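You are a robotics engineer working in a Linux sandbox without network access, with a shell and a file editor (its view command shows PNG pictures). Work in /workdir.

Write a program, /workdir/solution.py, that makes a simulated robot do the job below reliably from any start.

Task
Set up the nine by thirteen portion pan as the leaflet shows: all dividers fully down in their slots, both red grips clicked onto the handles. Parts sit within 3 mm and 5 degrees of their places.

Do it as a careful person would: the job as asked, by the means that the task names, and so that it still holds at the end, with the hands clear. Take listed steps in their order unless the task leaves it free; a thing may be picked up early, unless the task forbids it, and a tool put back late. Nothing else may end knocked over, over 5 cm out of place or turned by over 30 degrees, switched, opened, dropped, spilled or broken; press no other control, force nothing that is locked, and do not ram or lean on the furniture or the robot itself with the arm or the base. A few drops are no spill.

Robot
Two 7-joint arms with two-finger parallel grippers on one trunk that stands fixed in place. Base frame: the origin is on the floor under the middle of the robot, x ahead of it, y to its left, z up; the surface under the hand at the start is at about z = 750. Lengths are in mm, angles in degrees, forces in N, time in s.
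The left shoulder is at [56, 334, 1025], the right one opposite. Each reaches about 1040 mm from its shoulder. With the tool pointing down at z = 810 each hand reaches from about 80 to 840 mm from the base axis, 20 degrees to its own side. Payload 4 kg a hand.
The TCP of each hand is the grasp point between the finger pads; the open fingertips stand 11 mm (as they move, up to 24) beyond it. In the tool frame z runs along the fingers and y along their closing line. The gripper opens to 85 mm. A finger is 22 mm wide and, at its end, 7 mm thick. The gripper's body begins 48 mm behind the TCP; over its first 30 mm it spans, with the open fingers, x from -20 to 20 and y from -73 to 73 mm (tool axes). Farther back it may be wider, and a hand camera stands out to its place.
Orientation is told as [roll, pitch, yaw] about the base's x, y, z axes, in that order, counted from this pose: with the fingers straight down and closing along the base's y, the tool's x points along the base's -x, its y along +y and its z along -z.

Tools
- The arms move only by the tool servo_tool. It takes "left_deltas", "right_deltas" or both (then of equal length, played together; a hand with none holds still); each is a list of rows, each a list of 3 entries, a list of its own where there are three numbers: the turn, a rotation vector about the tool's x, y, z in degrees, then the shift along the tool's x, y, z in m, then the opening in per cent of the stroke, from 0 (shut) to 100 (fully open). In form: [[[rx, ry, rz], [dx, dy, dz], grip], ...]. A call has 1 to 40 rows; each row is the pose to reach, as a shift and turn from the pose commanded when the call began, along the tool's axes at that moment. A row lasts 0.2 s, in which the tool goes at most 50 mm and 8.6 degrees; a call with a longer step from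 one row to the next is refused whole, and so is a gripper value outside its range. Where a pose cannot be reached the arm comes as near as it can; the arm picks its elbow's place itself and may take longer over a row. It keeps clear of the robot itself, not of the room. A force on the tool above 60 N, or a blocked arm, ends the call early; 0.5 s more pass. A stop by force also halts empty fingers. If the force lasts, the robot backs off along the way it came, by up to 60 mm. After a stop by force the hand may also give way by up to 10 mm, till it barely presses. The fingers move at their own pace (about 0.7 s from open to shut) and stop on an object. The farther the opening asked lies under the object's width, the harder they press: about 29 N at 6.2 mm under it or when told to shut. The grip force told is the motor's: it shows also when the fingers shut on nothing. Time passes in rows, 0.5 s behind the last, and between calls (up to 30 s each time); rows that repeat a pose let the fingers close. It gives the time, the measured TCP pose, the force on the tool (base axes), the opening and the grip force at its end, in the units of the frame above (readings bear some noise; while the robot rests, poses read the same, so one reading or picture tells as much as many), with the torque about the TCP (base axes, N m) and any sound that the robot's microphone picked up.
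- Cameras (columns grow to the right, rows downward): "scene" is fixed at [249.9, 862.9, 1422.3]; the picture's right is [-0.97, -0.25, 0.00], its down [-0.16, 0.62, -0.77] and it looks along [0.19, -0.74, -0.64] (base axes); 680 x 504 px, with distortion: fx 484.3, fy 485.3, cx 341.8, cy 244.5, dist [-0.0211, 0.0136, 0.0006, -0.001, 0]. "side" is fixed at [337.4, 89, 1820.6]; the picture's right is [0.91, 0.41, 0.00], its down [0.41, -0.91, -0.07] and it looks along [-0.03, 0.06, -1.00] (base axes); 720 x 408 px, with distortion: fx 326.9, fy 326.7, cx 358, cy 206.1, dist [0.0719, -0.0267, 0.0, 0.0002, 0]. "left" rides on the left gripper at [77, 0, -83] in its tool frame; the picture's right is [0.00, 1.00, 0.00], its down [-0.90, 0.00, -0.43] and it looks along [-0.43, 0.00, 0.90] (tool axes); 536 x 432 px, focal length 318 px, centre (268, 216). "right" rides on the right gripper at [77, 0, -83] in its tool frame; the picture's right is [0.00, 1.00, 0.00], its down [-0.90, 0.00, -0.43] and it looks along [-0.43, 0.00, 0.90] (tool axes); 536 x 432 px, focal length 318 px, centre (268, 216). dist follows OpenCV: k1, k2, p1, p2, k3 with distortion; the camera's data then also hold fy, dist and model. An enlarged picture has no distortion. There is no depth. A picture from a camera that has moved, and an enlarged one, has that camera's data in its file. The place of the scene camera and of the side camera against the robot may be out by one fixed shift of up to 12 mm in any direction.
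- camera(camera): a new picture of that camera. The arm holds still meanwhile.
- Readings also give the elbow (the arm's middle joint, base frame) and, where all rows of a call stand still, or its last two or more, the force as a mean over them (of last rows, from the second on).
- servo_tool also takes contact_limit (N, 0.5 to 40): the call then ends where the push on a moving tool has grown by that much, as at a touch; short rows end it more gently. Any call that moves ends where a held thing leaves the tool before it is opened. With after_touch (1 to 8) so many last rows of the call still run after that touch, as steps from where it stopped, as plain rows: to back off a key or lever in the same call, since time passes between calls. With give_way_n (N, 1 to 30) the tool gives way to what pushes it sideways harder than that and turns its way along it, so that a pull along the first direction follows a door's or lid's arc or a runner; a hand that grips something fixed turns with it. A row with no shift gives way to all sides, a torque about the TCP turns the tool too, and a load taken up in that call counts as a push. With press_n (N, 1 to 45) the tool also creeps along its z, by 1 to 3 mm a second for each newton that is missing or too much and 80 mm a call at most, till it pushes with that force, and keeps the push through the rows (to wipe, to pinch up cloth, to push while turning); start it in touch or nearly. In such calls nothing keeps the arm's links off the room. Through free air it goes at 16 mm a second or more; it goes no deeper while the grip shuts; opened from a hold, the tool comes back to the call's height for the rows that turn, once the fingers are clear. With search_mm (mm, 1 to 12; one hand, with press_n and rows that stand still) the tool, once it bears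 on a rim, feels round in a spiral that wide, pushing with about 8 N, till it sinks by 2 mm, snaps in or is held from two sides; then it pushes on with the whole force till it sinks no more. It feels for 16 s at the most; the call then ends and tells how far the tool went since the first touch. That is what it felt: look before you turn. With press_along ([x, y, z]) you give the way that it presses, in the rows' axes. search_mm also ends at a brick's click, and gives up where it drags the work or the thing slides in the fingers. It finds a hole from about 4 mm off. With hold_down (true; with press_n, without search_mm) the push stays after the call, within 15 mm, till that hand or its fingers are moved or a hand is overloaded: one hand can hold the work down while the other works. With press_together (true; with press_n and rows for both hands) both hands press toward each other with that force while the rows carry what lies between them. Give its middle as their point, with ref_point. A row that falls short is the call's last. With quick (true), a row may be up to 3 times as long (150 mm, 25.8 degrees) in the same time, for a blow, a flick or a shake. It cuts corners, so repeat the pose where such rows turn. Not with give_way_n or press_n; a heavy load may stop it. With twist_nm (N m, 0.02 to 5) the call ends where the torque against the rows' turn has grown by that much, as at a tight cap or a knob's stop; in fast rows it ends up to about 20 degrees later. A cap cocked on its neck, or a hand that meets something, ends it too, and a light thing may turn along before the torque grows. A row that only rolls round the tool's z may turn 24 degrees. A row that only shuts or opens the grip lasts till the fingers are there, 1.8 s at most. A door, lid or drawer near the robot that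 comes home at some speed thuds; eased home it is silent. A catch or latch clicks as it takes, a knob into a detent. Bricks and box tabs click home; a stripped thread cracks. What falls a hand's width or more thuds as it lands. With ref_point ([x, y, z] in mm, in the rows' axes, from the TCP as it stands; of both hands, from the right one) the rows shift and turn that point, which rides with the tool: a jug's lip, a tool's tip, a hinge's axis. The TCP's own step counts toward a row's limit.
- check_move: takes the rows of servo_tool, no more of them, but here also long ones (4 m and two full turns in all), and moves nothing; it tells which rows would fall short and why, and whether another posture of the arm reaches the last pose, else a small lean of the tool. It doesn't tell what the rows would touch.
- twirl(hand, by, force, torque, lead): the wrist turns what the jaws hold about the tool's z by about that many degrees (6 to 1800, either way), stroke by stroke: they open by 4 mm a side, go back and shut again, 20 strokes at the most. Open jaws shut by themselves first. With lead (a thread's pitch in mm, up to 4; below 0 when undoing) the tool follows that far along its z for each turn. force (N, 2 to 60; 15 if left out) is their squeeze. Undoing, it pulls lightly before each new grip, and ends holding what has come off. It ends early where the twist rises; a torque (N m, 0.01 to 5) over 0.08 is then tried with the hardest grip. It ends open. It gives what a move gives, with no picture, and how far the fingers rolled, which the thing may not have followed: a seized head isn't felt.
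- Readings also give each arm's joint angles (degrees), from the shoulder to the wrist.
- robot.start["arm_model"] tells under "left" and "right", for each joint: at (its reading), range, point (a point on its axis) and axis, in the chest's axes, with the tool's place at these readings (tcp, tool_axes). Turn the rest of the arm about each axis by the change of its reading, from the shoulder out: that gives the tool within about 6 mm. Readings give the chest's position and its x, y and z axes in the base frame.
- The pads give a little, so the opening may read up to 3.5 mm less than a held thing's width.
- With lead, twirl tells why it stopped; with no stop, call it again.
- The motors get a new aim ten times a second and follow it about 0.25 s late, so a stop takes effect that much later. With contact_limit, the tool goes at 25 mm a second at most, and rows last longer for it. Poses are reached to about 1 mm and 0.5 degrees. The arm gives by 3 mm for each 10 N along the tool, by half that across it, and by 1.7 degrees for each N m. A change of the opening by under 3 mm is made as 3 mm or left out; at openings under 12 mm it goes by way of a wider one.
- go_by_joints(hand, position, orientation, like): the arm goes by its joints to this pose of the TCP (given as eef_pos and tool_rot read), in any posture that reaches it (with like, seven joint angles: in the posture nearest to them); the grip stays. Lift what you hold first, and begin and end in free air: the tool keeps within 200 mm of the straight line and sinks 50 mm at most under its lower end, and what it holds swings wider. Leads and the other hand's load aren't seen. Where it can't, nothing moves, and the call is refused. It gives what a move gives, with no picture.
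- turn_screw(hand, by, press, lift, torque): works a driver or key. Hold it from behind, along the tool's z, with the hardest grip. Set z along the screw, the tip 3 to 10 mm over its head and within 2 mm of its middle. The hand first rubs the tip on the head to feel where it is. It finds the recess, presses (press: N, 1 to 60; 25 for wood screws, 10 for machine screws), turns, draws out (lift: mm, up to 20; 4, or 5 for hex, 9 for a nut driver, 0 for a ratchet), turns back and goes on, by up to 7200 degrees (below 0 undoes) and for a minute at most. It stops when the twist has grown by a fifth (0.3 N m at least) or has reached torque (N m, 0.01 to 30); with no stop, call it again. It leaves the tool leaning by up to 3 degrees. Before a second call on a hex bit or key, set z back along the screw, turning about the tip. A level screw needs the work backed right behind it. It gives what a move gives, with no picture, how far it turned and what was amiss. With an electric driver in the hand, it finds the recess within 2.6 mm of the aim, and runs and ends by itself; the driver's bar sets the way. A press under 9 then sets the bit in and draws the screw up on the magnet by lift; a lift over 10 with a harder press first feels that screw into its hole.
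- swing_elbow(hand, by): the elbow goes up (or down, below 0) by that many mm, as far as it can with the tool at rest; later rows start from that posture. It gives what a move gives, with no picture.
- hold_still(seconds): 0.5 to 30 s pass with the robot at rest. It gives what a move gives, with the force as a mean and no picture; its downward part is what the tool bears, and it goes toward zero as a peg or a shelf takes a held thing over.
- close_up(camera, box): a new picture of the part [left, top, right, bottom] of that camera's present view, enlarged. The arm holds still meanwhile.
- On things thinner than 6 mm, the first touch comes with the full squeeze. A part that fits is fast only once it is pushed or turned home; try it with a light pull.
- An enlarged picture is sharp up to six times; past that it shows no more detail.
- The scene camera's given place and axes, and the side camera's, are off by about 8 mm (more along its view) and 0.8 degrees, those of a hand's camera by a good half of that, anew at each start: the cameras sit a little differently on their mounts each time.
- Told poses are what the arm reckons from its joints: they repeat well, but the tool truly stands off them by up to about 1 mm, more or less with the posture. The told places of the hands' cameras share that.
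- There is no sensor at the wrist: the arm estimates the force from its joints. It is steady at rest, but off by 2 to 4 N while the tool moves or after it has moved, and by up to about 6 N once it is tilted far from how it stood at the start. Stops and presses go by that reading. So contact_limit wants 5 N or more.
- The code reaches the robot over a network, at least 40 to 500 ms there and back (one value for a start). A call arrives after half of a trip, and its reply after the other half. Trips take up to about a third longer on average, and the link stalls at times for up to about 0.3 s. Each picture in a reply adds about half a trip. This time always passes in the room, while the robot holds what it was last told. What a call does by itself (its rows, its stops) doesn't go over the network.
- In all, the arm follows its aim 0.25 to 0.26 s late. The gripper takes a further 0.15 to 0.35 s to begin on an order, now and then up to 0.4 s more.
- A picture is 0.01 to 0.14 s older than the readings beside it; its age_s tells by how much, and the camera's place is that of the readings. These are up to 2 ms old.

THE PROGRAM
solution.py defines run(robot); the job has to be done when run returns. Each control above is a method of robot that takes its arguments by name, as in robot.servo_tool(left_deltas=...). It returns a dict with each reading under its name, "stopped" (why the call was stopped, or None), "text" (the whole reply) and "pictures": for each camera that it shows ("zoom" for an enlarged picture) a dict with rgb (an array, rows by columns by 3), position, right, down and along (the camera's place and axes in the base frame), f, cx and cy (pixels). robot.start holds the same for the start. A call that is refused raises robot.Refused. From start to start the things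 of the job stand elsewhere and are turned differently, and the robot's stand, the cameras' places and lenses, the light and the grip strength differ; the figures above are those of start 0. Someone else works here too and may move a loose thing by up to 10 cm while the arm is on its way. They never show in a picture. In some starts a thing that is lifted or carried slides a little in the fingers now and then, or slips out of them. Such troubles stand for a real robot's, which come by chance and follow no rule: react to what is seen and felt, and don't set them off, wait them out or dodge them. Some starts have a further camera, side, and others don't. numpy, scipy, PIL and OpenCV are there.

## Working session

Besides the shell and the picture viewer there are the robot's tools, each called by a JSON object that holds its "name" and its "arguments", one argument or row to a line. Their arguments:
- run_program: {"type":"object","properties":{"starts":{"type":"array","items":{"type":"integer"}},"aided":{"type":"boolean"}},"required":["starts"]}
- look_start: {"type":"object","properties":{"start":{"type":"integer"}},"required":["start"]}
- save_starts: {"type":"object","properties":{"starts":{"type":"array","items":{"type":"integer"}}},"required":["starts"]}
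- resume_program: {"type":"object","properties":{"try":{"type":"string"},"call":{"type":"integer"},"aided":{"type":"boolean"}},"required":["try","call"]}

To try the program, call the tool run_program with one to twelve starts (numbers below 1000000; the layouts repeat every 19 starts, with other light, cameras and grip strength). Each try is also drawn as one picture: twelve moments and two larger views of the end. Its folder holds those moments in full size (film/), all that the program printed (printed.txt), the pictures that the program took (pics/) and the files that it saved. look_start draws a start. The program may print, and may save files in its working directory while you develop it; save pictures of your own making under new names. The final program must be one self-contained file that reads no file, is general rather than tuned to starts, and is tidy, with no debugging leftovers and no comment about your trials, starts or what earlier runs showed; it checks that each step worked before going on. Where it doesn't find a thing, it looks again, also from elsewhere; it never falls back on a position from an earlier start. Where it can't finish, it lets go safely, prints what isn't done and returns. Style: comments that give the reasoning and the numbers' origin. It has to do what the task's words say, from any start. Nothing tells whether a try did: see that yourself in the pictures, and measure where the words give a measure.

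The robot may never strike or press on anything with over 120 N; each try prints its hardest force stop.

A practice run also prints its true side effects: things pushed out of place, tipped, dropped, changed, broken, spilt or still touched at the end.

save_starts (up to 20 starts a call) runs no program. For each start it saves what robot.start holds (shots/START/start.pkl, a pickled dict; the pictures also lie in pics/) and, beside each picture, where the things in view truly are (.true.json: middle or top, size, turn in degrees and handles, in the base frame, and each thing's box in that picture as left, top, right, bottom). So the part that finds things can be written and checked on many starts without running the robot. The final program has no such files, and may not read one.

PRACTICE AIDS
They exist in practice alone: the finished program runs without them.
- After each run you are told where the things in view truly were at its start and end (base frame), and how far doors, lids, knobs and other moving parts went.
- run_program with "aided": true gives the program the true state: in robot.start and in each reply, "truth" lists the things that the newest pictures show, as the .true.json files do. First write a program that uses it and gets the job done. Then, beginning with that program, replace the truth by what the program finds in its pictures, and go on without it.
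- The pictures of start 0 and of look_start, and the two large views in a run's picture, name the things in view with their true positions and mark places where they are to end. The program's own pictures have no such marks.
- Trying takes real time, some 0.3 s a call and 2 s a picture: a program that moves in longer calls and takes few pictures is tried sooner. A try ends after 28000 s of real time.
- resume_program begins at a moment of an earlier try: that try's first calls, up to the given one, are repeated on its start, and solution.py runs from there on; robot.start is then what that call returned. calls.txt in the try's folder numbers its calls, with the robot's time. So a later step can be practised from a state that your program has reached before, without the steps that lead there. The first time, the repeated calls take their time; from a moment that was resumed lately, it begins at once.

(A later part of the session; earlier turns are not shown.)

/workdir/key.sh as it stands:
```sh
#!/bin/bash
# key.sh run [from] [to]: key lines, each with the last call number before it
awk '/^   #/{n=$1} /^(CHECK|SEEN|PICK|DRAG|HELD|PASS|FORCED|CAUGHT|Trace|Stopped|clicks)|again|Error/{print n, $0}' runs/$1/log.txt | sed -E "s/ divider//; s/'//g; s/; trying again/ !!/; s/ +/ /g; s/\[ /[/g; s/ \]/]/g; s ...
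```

{"name": "run_program", "arguments": {
  "starts": [120,121,122,123,124,125],
  "aided": true
}}

```text
start 120: the program ran to its end; ended at 1138 s after 531 calls; force stops 0; side effects: none; picture: runs/019_start120/film.png
truly, at the start (base frame, mm): portion pan middle [595.0, 34.0, 789.0], turned -90.0 degrees; long divider middle [547.0, 368.0, 793.0], turned 0.0 degrees; long divider middle [547.0, 328.0, 793.0], turned 0.0 degrees; long divider middle [547.0, 288.0, 793.0], turned 0.0 degrees; short divider middle [486.0, -215.0, 793.0], turned 0.0 degrees; short divider middle [485.0, -245.0, 793.0], turned 0.0 degrees; short divider middle [485.0, -275.0, 793.0], turned 0.0 degrees; short divider middle [485.0, -305.0, 793.0], turned 0.0 degrees; short divider middle [485.0, -335.0, 793.0], turned 0.0 degrees; short divider middle [485.0, -365.0, 793.0], turned 0.0 degrees; silicone grip middle [386.0, 135.0, 771.0], turned 17.0 degrees; silicone grip middle [418.0, -19.0, 771.0], turned -59.0 degrees; short divider holder middle [485.0, -290.0, 773.0], turned -90.0 degrees; beech pastry board middle [545.0, 13.0, 756.0], turned -90.0 degrees; long divider holder middle [547.0, 328.0, 773.0], turned -90.0 degrees
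truly, at the end (base frame, mm): portion pan middle [596.0, 35.0, 789.0], turned -90.0 degrees; long divider middle [539.0, 35.0, 789.0], turned -90.0 degrees; long divider middle [596.0, 35.0, 789.0], turned -90.0 degrees; long divider middle [654.0, 34.0, 789.0], turned -90.0 degrees; short divider middle [597.0, 153.0, 789.0], turned 0.0 degrees; short divider middle [596.0, 106.0, 789.0], turned 0.0 degrees; short divider middle [597.0, 58.0, 789.0], turned 0.0 degrees; short divider middle [596.0, 11.0, 789.0], turned -1.0 degrees; short divider middle [596.0, -36.0, 789.0], turned 0.0 degrees; short divider middle [596.0, -83.0, 789.0], turned -1.0 degrees; silicone grip middle [598.0, 235.0, 812.0], turned 89.0 degrees; silicone grip middle [594.0, -165.0, 812.0], turned -91.0 degrees; plastic measure middle [610.0, -684.0, 753.0], turned 178.0 degrees; long divider holder middle [547.0, 330.0, 773.0], turned -90.0 degrees; short divider holder middle [485.0, -289.0, 773.0], turned -90.0 degrees
a long divider slipped out of the left hand; trying again
a short divider slipped out of the right hand; trying again
a short divider slipped out of the right hand; trying again
a grip slipped out of the left hand; trying again
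All nine dividers are down in their slots and both grips have clicked on.

start 121: the program ran to its end; ended at 1434 s after 691 calls; force stops 0; side effects: none; picture: runs/019_start121/film.png
truly, at the start (base frame, mm): portion pan middle [498.0, 48.0, 789.0], turned -89.0 degrees; long divider middle [443.0, 380.0, 793.0], turned 1.0 degrees; long divider middle [444.0, 340.0, 793.0], turned 1.0 degrees; long divider middle [444.0, 300.0, 793.0], turned 1.0 degrees; short divider middle [393.0, -204.0, 793.0], turned 1.0 degrees; short divider middle [393.0, -234.0, 793.0], turned 1.0 degrees; short divider middle [393.0, -264.0, 793.0], turned 1.0 degrees; short divider middle [394.0, -294.0, 793.0], turned 1.0 degrees; short divider middle [394.0, -324.0, 793.0], turned 1.0 degrees; short divider middle [395.0, -354.0, 793.0], turned 1.0 degrees; silicone grip middle [275.0, 124.0, 771.0], turned 1.0 degrees; silicone grip middle [294.0, -141.0, 771.0], turned -128.0 degrees; short divider holder middle [394.0, -279.0, 773.0], turned -89.0 degrees; beech pastry board middle [448.0, 25.0, 756.0], turned -89.0 degrees; long divider holder middle [444.0, 340.0, 773.0], turned -89.0 degrees; plastic measure middle [510.0, -684.0, 753.0], turned 178.0 degrees
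truly, at the end (base frame, mm): portion pan middle [497.0, 45.0, 789.0], turned -89.0 degrees; long divider middle [440.0, 44.0, 789.0], turned -90.0 degrees; long divider middle [497.0, 45.0, 789.0], turned -90.0 degrees; long divider middle [555.0, 45.0, 789.0], turned -90.0 degrees; short divider middle [496.0, 163.0, 789.0], turned 1.0 degrees; short divider middle [496.0, 116.0, 789.0], turned 1.0 degrees; short divider middle [497.0, 68.0, 789.0], turned 1.0 degrees; short divider middle [498.0, 21.0, 789.0], turned 1.0 degrees; short divider middle [498.0, -25.0, 789.0], turned 1.0 degrees; short divider middle [498.0, -73.0, 789.0], turned 0.0 degrees; silicone grip middle [496.0, 245.0, 812.0], turned 91.0 degrees; silicone grip middle [499.0, -155.0, 812.0], turned -89.0 degrees; plastic measure middle [510.0, -684.0, 753.0], turned 178.0 degrees; long divider holder middle [444.0, 339.0, 773.0], turned -89.0 degrees; plastic measure middle [690.0, -660.0, 752.0], turned 10.0 degrees; plastic measure middle [670.0, -792.0, 753.0], turned -5.0 degrees
a long divider slipped out of the left hand; trying again
a short divider slipped out of the right hand; trying again
a short divider slipped out of the right hand; trying again
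the grip was not found; trying again
the grip was not found; trying again
the grip was not found; trying again
the grip was not found; trying again
the grip is not home in its place; trying again
the grip is not home in its place; trying again
a grip slipped out of the left hand; trying again
the grip is no longer where it was; trying again
All nine dividers are down in their slots and both grips have clicked on.

start 122: the program ran to its end; ended at 1497 s after 561 calls; force stops 0; side effects: none; picture: runs/019_start122/film.png
truly, at the start (base frame, mm): portion pan middle [446.0, 0.0, 789.0], turned -90.0 degrees; long divider middle [396.0, 333.0, 793.0], turned 0.0 degrees; long divider middle [396.0, 293.0, 793.0], turned 0.0 degrees; long divider middle [396.0, 253.0, 793.0], turned 0.0 degrees; short divider middle [338.0, -250.0, 793.0], turned 0.0 degrees; short divider middle [338.0, -280.0, 793.0], turned 0.0 degrees; short divider middle [338.0, -310.0, 793.0], turned 0.0 degrees; short divider middle [338.0, -340.0, 793.0], turned 0.0 degrees; short divider middle [338.0, -370.0, 793.0], turned 0.0 degrees; short divider middle [338.0, -400.0, 793.0], turned 0.0 degrees; silicone grip middle [222.0, 71.0, 771.0], turned -11.0 degrees; silicone grip middle [241.0, -101.0, 771.0], turned -159.0 degrees; short divider holder middle [338.0, -325.0, 773.0], turned -90.0 degrees; beech pastry board middle [396.0, -22.0, 756.0], turned -90.0 degrees; long divider holder middle [396.0, 293.0, 773.0], turned -90.0 degrees; pan leaflet middle [726.0, 9.0, 883.0], turned -82.0 degrees
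truly, at the end (base frame, mm): portion pan middle [447.0, 0.0, 789.0], turned -90.0 degrees; long divider middle [389.0, 0.0, 789.0], turned -90.0 degrees; long divider middle [447.0, 0.0, 789.0], turned -90.0 degrees; long divider middle [504.0, 0.0, 789.0], turned -90.0 degrees; short divider middle [447.0, 118.0, 789.0], turned 0.0 degrees; short divider middle [447.0, 71.0, 789.0], turned 0.0 degrees; short divider middle [447.0, 23.0, 789.0], turned 0.0 degrees; short divider middle [447.0, -24.0, 789.0], turned 0.0 degrees; short divider middle [447.0, -71.0, 789.0], turned 0.0 degrees; short divider middle [447.0, -118.0, 789.0], turned 0.0 degrees; silicone grip middle [447.0, 200.0, 812.0], turned -90.0 degrees; silicone grip middle [447.0, -200.0, 812.0], turned -90.0 degrees; plastic measure middle [460.0, -734.0, 753.0], turned 178.0 degrees; plastic measure middle [640.0, -710.0, 752.0], turned 10.0 degrees; short divider holder middle [338.0, -325.0, 773.0], turned -90.0 degrees; long divider holder middle [396.0, 292.0, 773.0], turned -90.0 degrees
a long divider slipped out of the left hand; trying again
a short divider slipped out of the right hand; trying again
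a short divider slipped out of the right hand; trying again
a grip slipped out of the right hand; trying again
the grip is no longer where it was; trying again
All nine dividers are down in their slots and both grips have clicked on.

start 123: the program ran to its end; ended at 1070 s after 517 calls; force stops 0; side effects: none; picture: runs/019_start123/film.png
truly, at the start (base frame, mm): portion pan middle [595.0, 93.0, 789.0], turned -90.0 degrees; long divider middle [545.0, 426.0, 793.0], turned 0.0 degrees; long divider middle [545.0, 386.0, 793.0], turned 0.0 degrees; long divider middle [545.0, 346.0, 793.0], turned 0.0 degrees; short divider middle [487.0, -157.0, 793.0], turned 0.0 degrees; short divider middle [487.0, -187.0, 793.0], turned 0.0 degrees; short divider middle [487.0, -217.0, 793.0], turned 0.0 degrees; short divider middle [487.0, -247.0, 793.0], turned 0.0 degrees; short divider middle [487.0, -277.0, 793.0], turned 0.0 degrees; short divider middle [487.0, -307.0, 793.0], turned 0.0 degrees; silicone grip middle [399.0, 112.0, 771.0], turned 48.0 degrees; silicone grip middle [404.0, -81.0, 771.0], turned 88.0 degrees; beech pastry board middle [545.0, 71.0, 756.0], turned -90.0 degrees; long divider holder middle [545.0, 386.0, 773.0], turned -90.0 degrees; short divider holder middle [487.0, -232.0, 773.0], turned -90.0 degrees; pan leaflet middle [889.0, 89.0, 883.0], turned -85.0 degrees
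truly, at the end (base frame, mm): portion pan middle [596.0, 93.0, 789.0], turned -90.0 degrees; long divider middle [539.0, 93.0, 789.0], turned -90.0 degrees; long divider middle [596.0, 93.0, 789.0], turned -90.0 degrees; long divider middle [653.0, 93.0, 789.0], turned -90.0 degrees; short divider middle [596.0, 211.0, 789.0], turned 0.0 degrees; short divider middle [596.0, 163.0, 789.0], turned 0.0 degrees; short divider middle [595.0, 117.0, 789.0], turned 0.0 degrees; short divider middle [596.0, 69.0, 789.0], turned 0.0 degrees; short divider middle [596.0, 22.0, 789.0], turned 0.0 degrees; short divider middle [597.0, -25.0, 789.0], turned 0.0 degrees; silicone grip middle [595.0, 293.0, 812.0], turned 90.0 degrees; silicone grip middle [596.0, -107.0, 812.0], turned 90.0 degrees; plastic measure middle [610.0, -634.0, 753.0], turned 178.0 degrees; long divider holder middle [545.0, 386.0, 773.0], turned -90.0 degrees
a long divider slipped out of the left hand; trying again
a short divider slipped out of the right hand; trying again
a short divider slipped out of the right hand; trying again
the grip was not found; trying again
a grip slipped out of the right hand; trying again
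All nine dividers are down in their slots and both grips have clicked on.

start 124: the program ran to its end; ended at 1461 s after 607 calls; force stops 0; side effects: none; picture: runs/019_start124/film.png
truly, at the start (base frame, mm): portion pan middle [502.0, 185.0, 789.0], turned -90.0 degrees; long divider middle [450.0, 517.0, 793.0], turned 0.0 degrees; long divider middle [450.0, 477.0, 793.0], turned 0.0 degrees; long divider middle [450.0, 437.0, 793.0], turned 0.0 degrees; short divider middle [395.0, -66.0, 793.0], turned 0.0 degrees; short divider middle [395.0, -96.0, 793.0], turned 0.0 degrees; short divider middle [395.0, -126.0, 793.0], turned 0.0 degrees; short divider middle [395.0, -156.0, 793.0], turned 0.0 degrees; short divider middle [395.0, -186.0, 793.0], turned 0.0 degrees; short divider middle [396.0, -216.0, 793.0], turned 0.0 degrees; silicone grip middle [306.0, 319.0, 771.0], turned 73.0 degrees; silicone grip middle [311.0, 119.0, 771.0], turned -79.0 degrees; short divider holder middle [395.0, -141.0, 773.0], turned -90.0 degrees; long divider holder middle [450.0, 477.0, 773.0], turned -90.0 degrees; beech pastry board middle [452.0, 162.0, 756.0], turned -90.0 degrees
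truly, at the end (base frame, mm): portion pan middle [502.0, 184.0, 789.0], turned -90.0 degrees; long divider middle [444.0, 184.0, 789.0], turned -90.0 degrees; long divider middle [502.0, 184.0, 789.0], turned -90.0 degrees; long divider middle [559.0, 185.0, 789.0], turned -90.0 degrees; short divider middle [502.0, 302.0, 789.0], turned 0.0 degrees; short divider middle [501.0, 255.0, 789.0], turned 0.0 degrees; short divider middle [502.0, 208.0, 789.0], turned 0.0 degrees; short divider middle [502.0, 161.0, 789.0], turned -180.0 degrees; short divider middle [503.0, 114.0, 789.0], turned 0.0 degrees; short divider middle [503.0, 67.0, 789.0], turned 0.0 degrees; silicone grip middle [501.0, 384.0, 812.0], turned 91.0 degrees; silicone grip middle [503.0, -15.0, 812.0], turned -90.0 degrees; long divider holder middle [450.0, 477.0, 773.0], turned -89.0 degrees; plastic measure middle [510.0, -534.0, 753.0], turned 178.0 degrees; plastic measure middle [670.0, -642.0, 753.0], turned -5.0 degrees; plastic measure middle [690.0, -511.0, 752.0], turned 10.0 degrees
a long divider slipped out of the left hand; trying again
a short divider slipped out of the right hand; trying again
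a short divider slipped out of the right hand; trying again
a grip slipped out of the left hand; trying again
All nine dividers are down in their slots and both grips have clicked on.

start 125: the program ran to its end; ended at 1405 s after 564 calls; force stops 0; side effects: none; picture: runs/019_start125/film.png
truly, at the start (base frame, mm): portion pan middle [501.0, 137.0, 789.0], turned -90.0 degrees; long divider middle [450.0, 470.0, 793.0], turned 0.0 degrees; long divider middle [451.0, 430.0, 793.0], turned 0.0 degrees; long divider middle [451.0, 390.0, 793.0], turned 0.0 degrees; short divider middle [393.0, -113.0, 793.0], turned 0.0 degrees; short divider middle [393.0, -143.0, 793.0], turned 0.0 degrees; short divider middle [393.0, -173.0, 793.0], turned 0.0 degrees; short divider middle [394.0, -203.0, 793.0], turned 0.0 degrees; short divider middle [394.0, -233.0, 793.0], turned 0.0 degrees; short divider middle [394.0, -263.0, 793.0], turned 0.0 degrees; silicone grip middle [318.0, 270.0, 771.0], turned 163.0 degrees; silicone grip middle [338.0, 6.0, 771.0], turned 167.0 degrees; beech pastry board middle [451.0, 115.0, 756.0], turned -90.0 degrees; long divider holder middle [451.0, 430.0, 773.0], turned -90.0 degrees; short divider holder middle [393.0, -188.0, 773.0], turned -90.0 degrees; pan leaflet middle [772.0, 157.0, 883.0], turned -94.0 degrees
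truly, at the end (base frame, mm): portion pan middle [502.0, 136.0, 789.0], turned -90.0 degrees; long divider middle [444.0, 136.0, 789.0], turned 90.0 degrees; long divider middle [502.0, 136.0, 789.0], turned -90.0 degrees; long divider middle [559.0, 137.0, 789.0], turned -90.0 degrees; short divider middle [501.0, 254.0, 789.0], turned 0.0 degrees; short divider middle [502.0, 207.0, 789.0], turned 0.0 degrees; short divider middle [502.0, 159.0, 789.0], turned 0.0 degrees; short divider middle [501.0, 113.0, 789.0], turned -180.0 degrees; short divider middle [501.0, 65.0, 789.0], turned 0.0 degrees; short divider middle [502.0, 18.0, 789.0], turned 0.0 degrees; silicone grip middle [501.0, 336.0, 812.0], turned 90.0 degrees; silicone grip middle [502.0, -64.0, 812.0], turned 90.0 degrees; plastic measure middle [510.0, -634.0, 753.0], turned 178.0 degrees; long divider holder middle [451.0, 430.0, 773.0], turned -90.0 degrees; plastic measure middle [690.0, -611.0, 752.0], turned 10.0 degrees; plastic measure middle [670.0, -742.0, 753.0], turned -5.0 degrees
a long divider slipped out of the left hand; trying again
a short divider slipped out of the right hand; trying again
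a short divider slipped out of the right hand; trying again
a grip slipped out of the left hand; trying again
All nine dividers are down in their slots and both grips have clicked on.
```

```bash
cd /workdir && ./key.sh 019_start121 | grep -n "" | sed -n '/grip/,$p' | cut -d: -f2- | head -32 | cut -c1-120; echo;  ./key.sh 019_start123 | grep -B1 -A2 "not found" | cut -c1-120; cat src/e_grips.py
```

```text
#487 SEEN grip [-208.6 -183.3 8.8] x [0.8 -0.6 -0.] z [0. -0. 1.] 0.43 err [-1 0 0] tilt 0
#487 the grip was not found !!
#497 SEEN grip [-207.1 -185.2 8.7] x [-0.8 0.6 -0.] z [-0. 0. 1.] 0.4 err [-1 0 0] tilt 0
#497 the grip was not found !!
#507 SEEN grip [-207.2 -184.9 8.6] x [0.8 -0.6 0.] z [-0. 0. 1.] 0.41 err [-1 0 0] tilt 0
#507 the grip was not found !!
#517 SEEN grip [-207.5 -184.8 8.9] x [-0.8 0.6 -0.] z [-0. 0. 1.] 0.39 err [0 0 0] tilt 0
#517 the grip was not found !!
#528 SEEN grip [-206.1 -184.7 9.3] x [0.8 -0.6 -0.] z [0. 0. 1.] 0.72 err [0 1 0] tilt 0
#530 PICK grip right [293.2 -138.5 771.3] {roll 0 along 0 lean 0 depth 16.5 skew 0}
#545 clicks 1 -3.6574653479901826
#552 CHECK [-0.2 0.9 -2.1] [-0. 0.6 -0.2] 0.43 err [-1 0 -2] tilt 0
#552 the grip is not home in its place !!
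#562 SEEN grip [-0.7 -199.3 48.] x [-1. -0. 0.] z [0. -0. 1.] 0.64 err [-1 0 -2] tilt 0
#562 PICK grip right [500.4 -152. 810.] {roll 0 along 0 lean 0 depth 16.5 skew 0}
#574 clicks 0 1.6077153554314236
#580 clicks 1 -3.33184829678396
#587 CHECK [-2.4 -0.5 -2.6] [-0. 0.2 -0.1] 0.44 err [-1 0 -3] tilt 0
#587 the grip is not home in its place !!
#597 SEEN grip [-0.8 -199.2 48.1] x [-1. -0. 0.] z [0. -0. 1.] 0.64 err [-1 0 -2] tilt 0
#597 PICK grip right [499.2 -153.1 810.1] {roll 0 along 0 lean 0 depth 16.5 skew 0}
#609 clicks 0 1.9337578244139877
#615 clicks 1 -3.194182608980668
#622 CHECK [-2.8 -0.9 -2.7] [1.3 0.3 -0.1] 0.69 err [-2 0 -3] tilt 0
#633 SEEN grip [-221.8 79.9 8.3] x [0. -1. -0.] z [0. -0. 1.] 0.8 err [0 0 -1] tilt 0
#633 PICK grip left [275.1 123.8 770.3] {roll 0 along 0 lean 0 depth 16.5 skew 0}
#640 FORCED DROP row 0 of 18
#641 a grip slipped out of the left hand !!
#653 SEEN grip [-204. 90.4 8.8] x [0.2 -1. -0.] z [-0. -0. 1.] 0.75 err [0 0 0] tilt 0
#653 PICK grip left [292.6 134.4 770.8] {roll 0 along 0 lean 0 depth 16.5 skew 0}
#656 the grip is no longer where it was !!
#666 SEEN grip [-160. 11.2 8.9] x [-0.2 1. 0.] z [-0. -0. 1.] 0.68 err [0 0 0] tilt 0

#429 SEEN grip [-203.4 -172.4 42.5] x [0.6 -0. 0.8] z [-0. -1. -0.] 0.35 err [-12 1 33] tilt 0
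#429 the grip was not found !!
#440 SEEN grip [-191.2 -174.7 8.] x [-1. 0. 0.] z [0. 0. 1.] 0.87 err [-1 0 -1] tilt 0
#442 PICK grip right [402.7 -81.3 770.] {roll 0 along 0 lean 0 depth 16.5 skew 0}


# ---------------------------------------------------------------- the red grips

def is_red(rgb):
    """Green over red is under 0.33 on a grip, and over 0.55 on wood and floor."""
    return rgb[..., 1:].max(-1) < 0.46 * rgb[..., 0] - 3


@functools.lru_cache(8)
def red_patches(view):
    """Outlines (pixels) of the red patches, each set onto the steepest change of colour."""
    rgb = cv2.GaussianBlur(view.rgb, (0, 0), 0.8)
    redness = np.sqrt(rgb[..., 0] + 4) - np.sqrt(rgb[..., 1] + 4)
    red = cv2.morphologyEx(is_red(rgb).astype(np.uint8), cv2.MORPH_OPEN, np.ones((3, 3), np.uint8))
    patches, offsets = [], span(-3.5, 3.5, 0.5)
    for outline in cv2.findContours(red, cv2.RETR_EXTERNAL, cv2.CHAIN_APPROX_NONE)[0]:
        if len(outline) > 30:
            pixels = outline[:, 0].astype(float)
            outward = unit(np.roll(pixels, 3, 0) - np.roll(pixels, -3, 0))[:, ::-1] * [1, -1]
            profiles = sample(redness, pixels[:, None] + offsets[:, None] * outward[:, None])
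            patches.append(pixels + peaks(-np.gradient(profiles, axis=1), offsets)[0][:, None] * outward)
    return patches


def red_places(view, pan):
    """Rough poses of the grip-sized red patches round the pan, the largest first."""
    found = []
    for outline in red_patches(view):
        points = view.on_level(outline, BOARD_Z + 25)
        middle = points.mean(0)
        area = cv2.contourArea(points[:, :2].astype(np.float32))
        x, y, _ = put(inv(pan), middle)
        # The leaflet behind the pan has red drawings, and there are red things beyond the board.
        if 350 < area < 4500 and -330 < x < 150 and abs(y) < 470:
            along = np.linalg.svd(points - middle, full_matrices=False)[2][0]
            found.append((area, level([*middle[:2], BOARD_Z + GRIP.size[2]], bearing(along))))
    return [pose for _, pose in sorted(found, key=lambda item: -item[0])]


def outside(corners, pixels):
    """How far each pixel lies outside the convex hull of the corners; below 0 inside."""
    corners = corners[cv2.convexHull(corners.astype(np.float32), returnPoints=False)[:, 0]]
    normals = unit(np.roll(corners, -1, 0) - corners)[:, ::-1] * [1, -1]
    return (pixels @ normals.T - (corners * normals).sum(1)).max(1)


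def outside_grip(view, pose, pixels, squash=1):
    """How far (mm) each pixel lies outside the red of a grip at this pose; its channel may look red or black."""
    distance = np.min([outside(view.pixels(put(pose, piece * squash)), pixels) for piece in GRIP_PIECES], 0)
    eye = put(inv(pose), view.eye)
    for facing, corners in GRIP_MOUTHS:
        if (eye - corners[0]) @ facing > 5:
            distance = np.maximum(distance, -np.maximum(outside(view.pixels(put(pose, corners * squash)), pixels), 0))
    return distance * norm(eye) / view.focal()


def grip_outline(view, guess, reach):
    """Outline pixels of the patches that come within reach (mm) of the guessed grip, except at the fingers."""
    patches = [pixels for pixels in red_patches(view) if np.median(outside_grip(view, guess, pixels)) < reach]
    pixels = np.concatenate(patches + [np.zeros((0, 2))])
    pixels = pixels[view.shows(pixels)]
    return pixels[::len(pixels) // 200 + 1]


def fit_grip(guess, views, doubt, reach=8, squash=1):
    """The grip's pose from its red outline, and the share of that outline which it explains.

    squash scales its three sizes, for the rubber gives between the fingers.
    """
    outlines = [(view, grip_outline(view, guess, reach)) for view in views]
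    if sum(len(pixels) for _, pixels in outlines) < 40:
        return guess, 0

    def misses(d):
        return np.concatenate([outside_grip(view, nudged(guess, d), pixels, squash) for view, pixels in outlines])

    def residuals(d):
        # An outline inside the grip's own may just be the edge of something in front of it.
        miss = misses(d)
        return np.r_[np.where(miss > 0, miss, -np.log1p(np.abs(miss))), 0.5 * d / doubt]

    d = np.zeros(6)
    for loss, scale in (("soft_l1", 1.0), ("cauchy", 0.4)):
        d = least_squares(residuals, d, loss=loss, f_scale=scale, max_nfev=20).x
    return nudged(guess, d), np.exp(-(misses(d) / 0.8) ** 2).mean()


def channel_contrast(pose, views):
    """How plainly the views show the channel where this pose has it, on the grip's end faces."""
    mouth = grid([0], both(0, 1.6), (-7, -5.5, -4, -2.5))
    solid = np.r_[grid([0], both(0, 2, 4), (4.5, 6.5)), grid([0], both(6, 7.5), (-5, -2, 1))]
    total = 0
    for view, end in itertools.product(views, (-45 * X, 45 * X)):
        pixels = [view.pixels(put(pose, points + end)) for points in (mouth, solid)]
        facing = unit(put(inv(pose), view.eye) - end) @ unit(end)
        if facing > 0.25 and all(view.shows(part).all() for part in pixels):
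            inner, outer = (np.sqrt(sample(cv2.blur(view.rgb, (3, 3)), part) + 4) for part in pixels)
            colour = np.median(outer, 0)
            total += facing * np.log((norm(inner - colour).mean() + 0.2) / (norm(outer - colour).mean() + 0.2))
    return total


def seek_grip(views, near):
    """The pose of a grip that lies in any way near this point, and the share of the outline that it explains."""
    squares, sums, planes = np.eye(3) * 1e-3, near * 1e-3, [UP * 0.1]
    for view in views:
        pixels = grip_outline(view, frame(near), 30)
        if len(pixels) > 30:
            # Its middle lies on the ray through the patch's middle, its length in the plane of the patch's length.
            middle = pixels.mean(0)
            ray, aside = view.rays([middle, middle + 50 * np.linalg.svd(pixels - middle, full_matrices=False)[2][0]])
            square = np.eye(3) - np.outer(ray, ray)
            squares, sums = squares + square, sums + square @ view.eye
            planes.append(unit(np.cross(ray, aside)))
    along = np.linalg.svd(np.array(planes))[2][-1]
    across = unit(np.cross(UP + 0.01 * X, along))
    guess = frame(np.linalg.solve(squares, sums), np.array([along, across, np.cross(along, across)]).T)
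    doubt = np.array([8, 8, 8, 20, 10, 10])
    rough = max((fit_grip(guess @ frame(R=turn(X * roll)), views, doubt, 15) for roll in range(0, 360, 45)),
                key=lambda fit: fit[1])[0]
    # Its section is nearly square, so it takes the channel to tell which side is up.
    upright = rough @ frame(R=turn(X * upright_skew(rough)))
    fits = [fit_grip(pose @ frame(R=turn(X * roll)), views, doubt) for pose in (rough, upright) for roll in range(0, 360, 90)]
    print("rolls", [(round(pose[2, 2], 1), round(share, 2), round(channel_contrast(pose, views), 2)) for pose, share in fits])  # DEV
    # In doubt it lies on a flat side, and most likely the right way up.
    return max(fits, key=lambda fit: fit[1] + channel_contrast(fit[0], views)
               + 0.3 * (abs(upright_skew(fit[0])) < 15) + 0.5 * (fit[0][2, 2] > 0.8))
```

```bash
cd /workdir && ls && wc -l src/* && cat src/e_grips.py
```

```text
__pycache__
build.sh
e1.py
e2.py
e3.py
e4.py
e5.py
e6.py
ed.py
held
key.sh
lg.sh
ln.sh
off.py
old
pics
pk.py
replay.py
rp.py
runs
shots
solution.py
src
start0
t10.py
t11.py
t12.py
t13.py
t14.py
t15.py
t16.py
t17.py
t18.py
t19.py
t2.py
t20.py
t21.py
t22.py
t23.py
t24.py
t25.py
t3.py
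t4.py
t5.py
t6.py
t7.py
t8.py
t9.py
txt.py
txt2.py
v
   111 src/a_head.py
   143 src/a_parts.py
   295 src/b_motion.py
   227 src/c_view.py
   171 src/d_plates.py
    82 src/d_seek.py
    47 src/dev.py
   128 src/e_grips.py
   295 src/f_plan.py
   634 src/g_job.py
    16 src/x_data.py
    17 src/x_dump.py
    25 src/x_force.py
     9 src/x_loop.py
    56 src/x_pinch.py
  2256 total


# ---------------------------------------------------------------- the red grips

def is_red(rgb):
    """Green over red is under 0.33 on a grip, and over 0.55 on wood and floor."""
    return rgb[..., 1:].max(-1) < 0.46 * rgb[..., 0] - 3


@functools.lru_cache(8)
def red_patches(view):
    """Outlines (pixels) of the red patches, each set onto the steepest change of colour."""
    rgb = cv2.GaussianBlur(view.rgb, (0, 0), 0.8)
    redness = np.sqrt(rgb[..., 0] + 4) - np.sqrt(rgb[..., 1] + 4)
    red = cv2.morphologyEx(is_red(rgb).astype(np.uint8), cv2.MORPH_OPEN, np.ones((3, 3), np.uint8))
    patches, offsets = [], span(-3.5, 3.5, 0.5)
    for outline in cv2.findContours(red, cv2.RETR_EXTERNAL, cv2.CHAIN_APPROX_NONE)[0]:
        if len(outline) > 30:
            pixels = outline[:, 0].astype(float)
            outward = unit(np.roll(pixels, 3, 0) - np.roll(pixels, -3, 0))[:, ::-1] * [1, -1]
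            profiles = sample(redness, pixels[:, None] + offsets[:, None] * outward[:, None])
            patches.append(pixels + peaks(-np.gradient(profiles, axis=1), offsets)[0][:, None] * outward)
    return patches


def red_places(view, pan):
    """Rough poses of the grip-sized red patches round the pan, the largest first."""
    found = []
    for outline in red_patches(view):
        points = view.on_level(outline, BOARD_Z + 25)
        middle = points.mean(0)
        area = cv2.contourArea(points[:, :2].astype(np.float32))
        x, y, _ = put(inv(pan), middle)
        # The leaflet behind the pan has red drawings, and there are red things beyond the board.
        if 350 < area < 4500 and -330 < x < 150 and abs(y) < 470:
            along = np.linalg.svd(points - middle, full_matrices=False)[2][0]
            found.append((area, level([*middle[:2], BOARD_Z + GRIP.size[2]], bearing(along))))
    return [pose for _, pose in sorted(found, key=lambda item: -item[0])]


def outside(corners, pixels):
    """How far each pixel lies outside the convex hull of the corners; below 0 inside."""
    corners = corners[cv2.convexHull(corners.astype(np.float32), returnPoints=False)[:, 0]]
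    normals = unit(np.roll(corners, -1, 0) - corners)[:, ::-1] * [1, -1]
    return (pixels @ normals.T - (corners * normals).sum(1)).max(1)


def outside_grip(view, pose, pixels, squash=1):
    """How far (mm) each pixel lies outside the red of a grip at this pose; its channel may look red or black."""
    distance = np.min([outside(view.pixels(put(pose, piece * squash)), pixels) for piece in GRIP_PIECES], 0)
    eye = put(inv(pose), view.eye)
    for facing, corners in GRIP_MOUTHS:
        if (eye - corners[0]) @ facing > 5:
            distance = np.maximum(distance, -np.maximum(outside(view.pixels(put(pose, corners * squash)), pixels), 0))
    return distance * norm(eye) / view.focal()


def grip_outline(view, guess, reach):
    """Outline pixels of the patches that come within reach (mm) of the guessed grip, except at the fingers."""
    patches = [pixels for pixels in red_patches(view) if np.median(outside_grip(view, guess, pixels)) < reach]
    pixels = np.concatenate(patches + [np.zeros((0, 2))])
    pixels = pixels[view.shows(pixels)]
    return pixels[::len(pixels) // 200 + 1]


def fit_grip(guess, views, doubt, reach=8, squash=1):
    """The grip's pose from its red outline, and the share of that outline which it explains.

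    squash scales its three sizes, for the rubber gives between the fingers.
    """
    outlines = [(view, grip_outline(view, guess, reach)) for view in views]
    if sum(len(pixels) for _, pixels in outlines) < 40:
        return guess, 0

    def misses(d):
        return np.concatenate([outside_grip(view, nudged(guess, d), pixels, squash) for view, pixels in outlines])

    def residuals(d):
        # An outline inside the grip's own may just be the edge of something in front of it.
        miss = misses(d)
        return np.r_[np.where(miss > 0, miss, -np.log1p(np.abs(miss))), 0.5 * d / doubt]

    d = np.zeros(6)
    for loss, scale in (("soft_l1", 1.0), ("cauchy", 0.4)):
        d = least_squares(residuals, d, loss=loss, f_scale=scale, max_nfev=20).x
    return nudged(guess, d), np.exp(-(misses(d) / 0.8) ** 2).mean()


def channel_contrast(pose, views):
    """How plainly the views show the channel where this pose has it, on the grip's end faces."""
    mouth = grid([0], both(0, 1.6), (-7, -5.5, -4, -2.5))
    solid = np.r_[grid([0], both(0, 2, 4), (4.5, 6.5)), grid([0], both(6, 7.5), (-5, -2, 1))]
    total = 0
    for view, end in itertools.product(views, (-45 * X, 45 * X)):
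        pixels = [view.pixels(put(pose, points + end)) for points in (mouth, solid)]
        facing = unit(put(inv(pose), view.eye) - end) @ unit(end)
        if facing > 0.25 and all(view.shows(part).all() for part in pixels):
            inner, outer = (np.sqrt(sample(cv2.blur(view.rgb, (3, 3)), part) + 4) for part in pixels)
            colour = np.median(outer, 0)
            total += facing * np.log((norm(inner - colour).mean() + 0.2) / (norm(outer - colour).mean() + 0.2))
    return total


def seek_grip(views, near):
    """The pose of a grip that lies in any way near this point, and the share of the outline that it explains."""
    squares, sums, planes = np.eye(3) * 1e-3, near * 1e-3, [UP * 0.1]
    for view in views:
        pixels = grip_outline(view, frame(near), 30)
        if len(pixels) > 30:
            # Its middle lies on the ray through the patch's middle, its length in the plane of the patch's length.
            middle = pixels.mean(0)
            ray, aside = view.rays([middle, middle + 50 * np.linalg.svd(pixels - middle, full_matrices=False)[2][0]])
            square = np.eye(3) - np.outer(ray, ray)
            squares, sums = squares + square, sums + square @ view.eye
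            planes.append(unit(np.cross(ray, aside)))
    along = np.linalg.svd(np.array(planes))[2][-1]
    across = unit(np.cross(UP + 0.01 * X, along))
    guess = frame(np.linalg.solve(squares, sums), np.array([along, across, np.cross(along, across)]).T)
    doubt = np.array([8, 8, 8, 20, 10, 10])
    rough = max((fit_grip(guess @ frame(R=turn(X * roll)), views, doubt, 15) for roll in range(0, 360, 45)),
                key=lambda fit: fit[1])[0]
    # Its section is nearly square, so it takes the channel to tell which side is up.
    upright = rough @ frame(R=turn(X * upright_skew(rough)))
    fits = [fit_grip(pose @ frame(R=turn(X * roll)), views, doubt) for pose in (rough, upright) for roll in range(0, 360, 90)]
    print("rolls", [(round(pose[2, 2], 1), round(share, 2), round(channel_contrast(pose, views), 2)) for pose, share in fits])  # DEV
    # In doubt it lies on a flat side, and most likely the right way up.
    return max(fits, key=lambda fit: fit[1] + channel_contrast(fit[0], views)
               + 0.3 * (abs(upright_skew(fit[0])) < 15) + 0.5 * (fit[0][2, 2] > 0.8))
```

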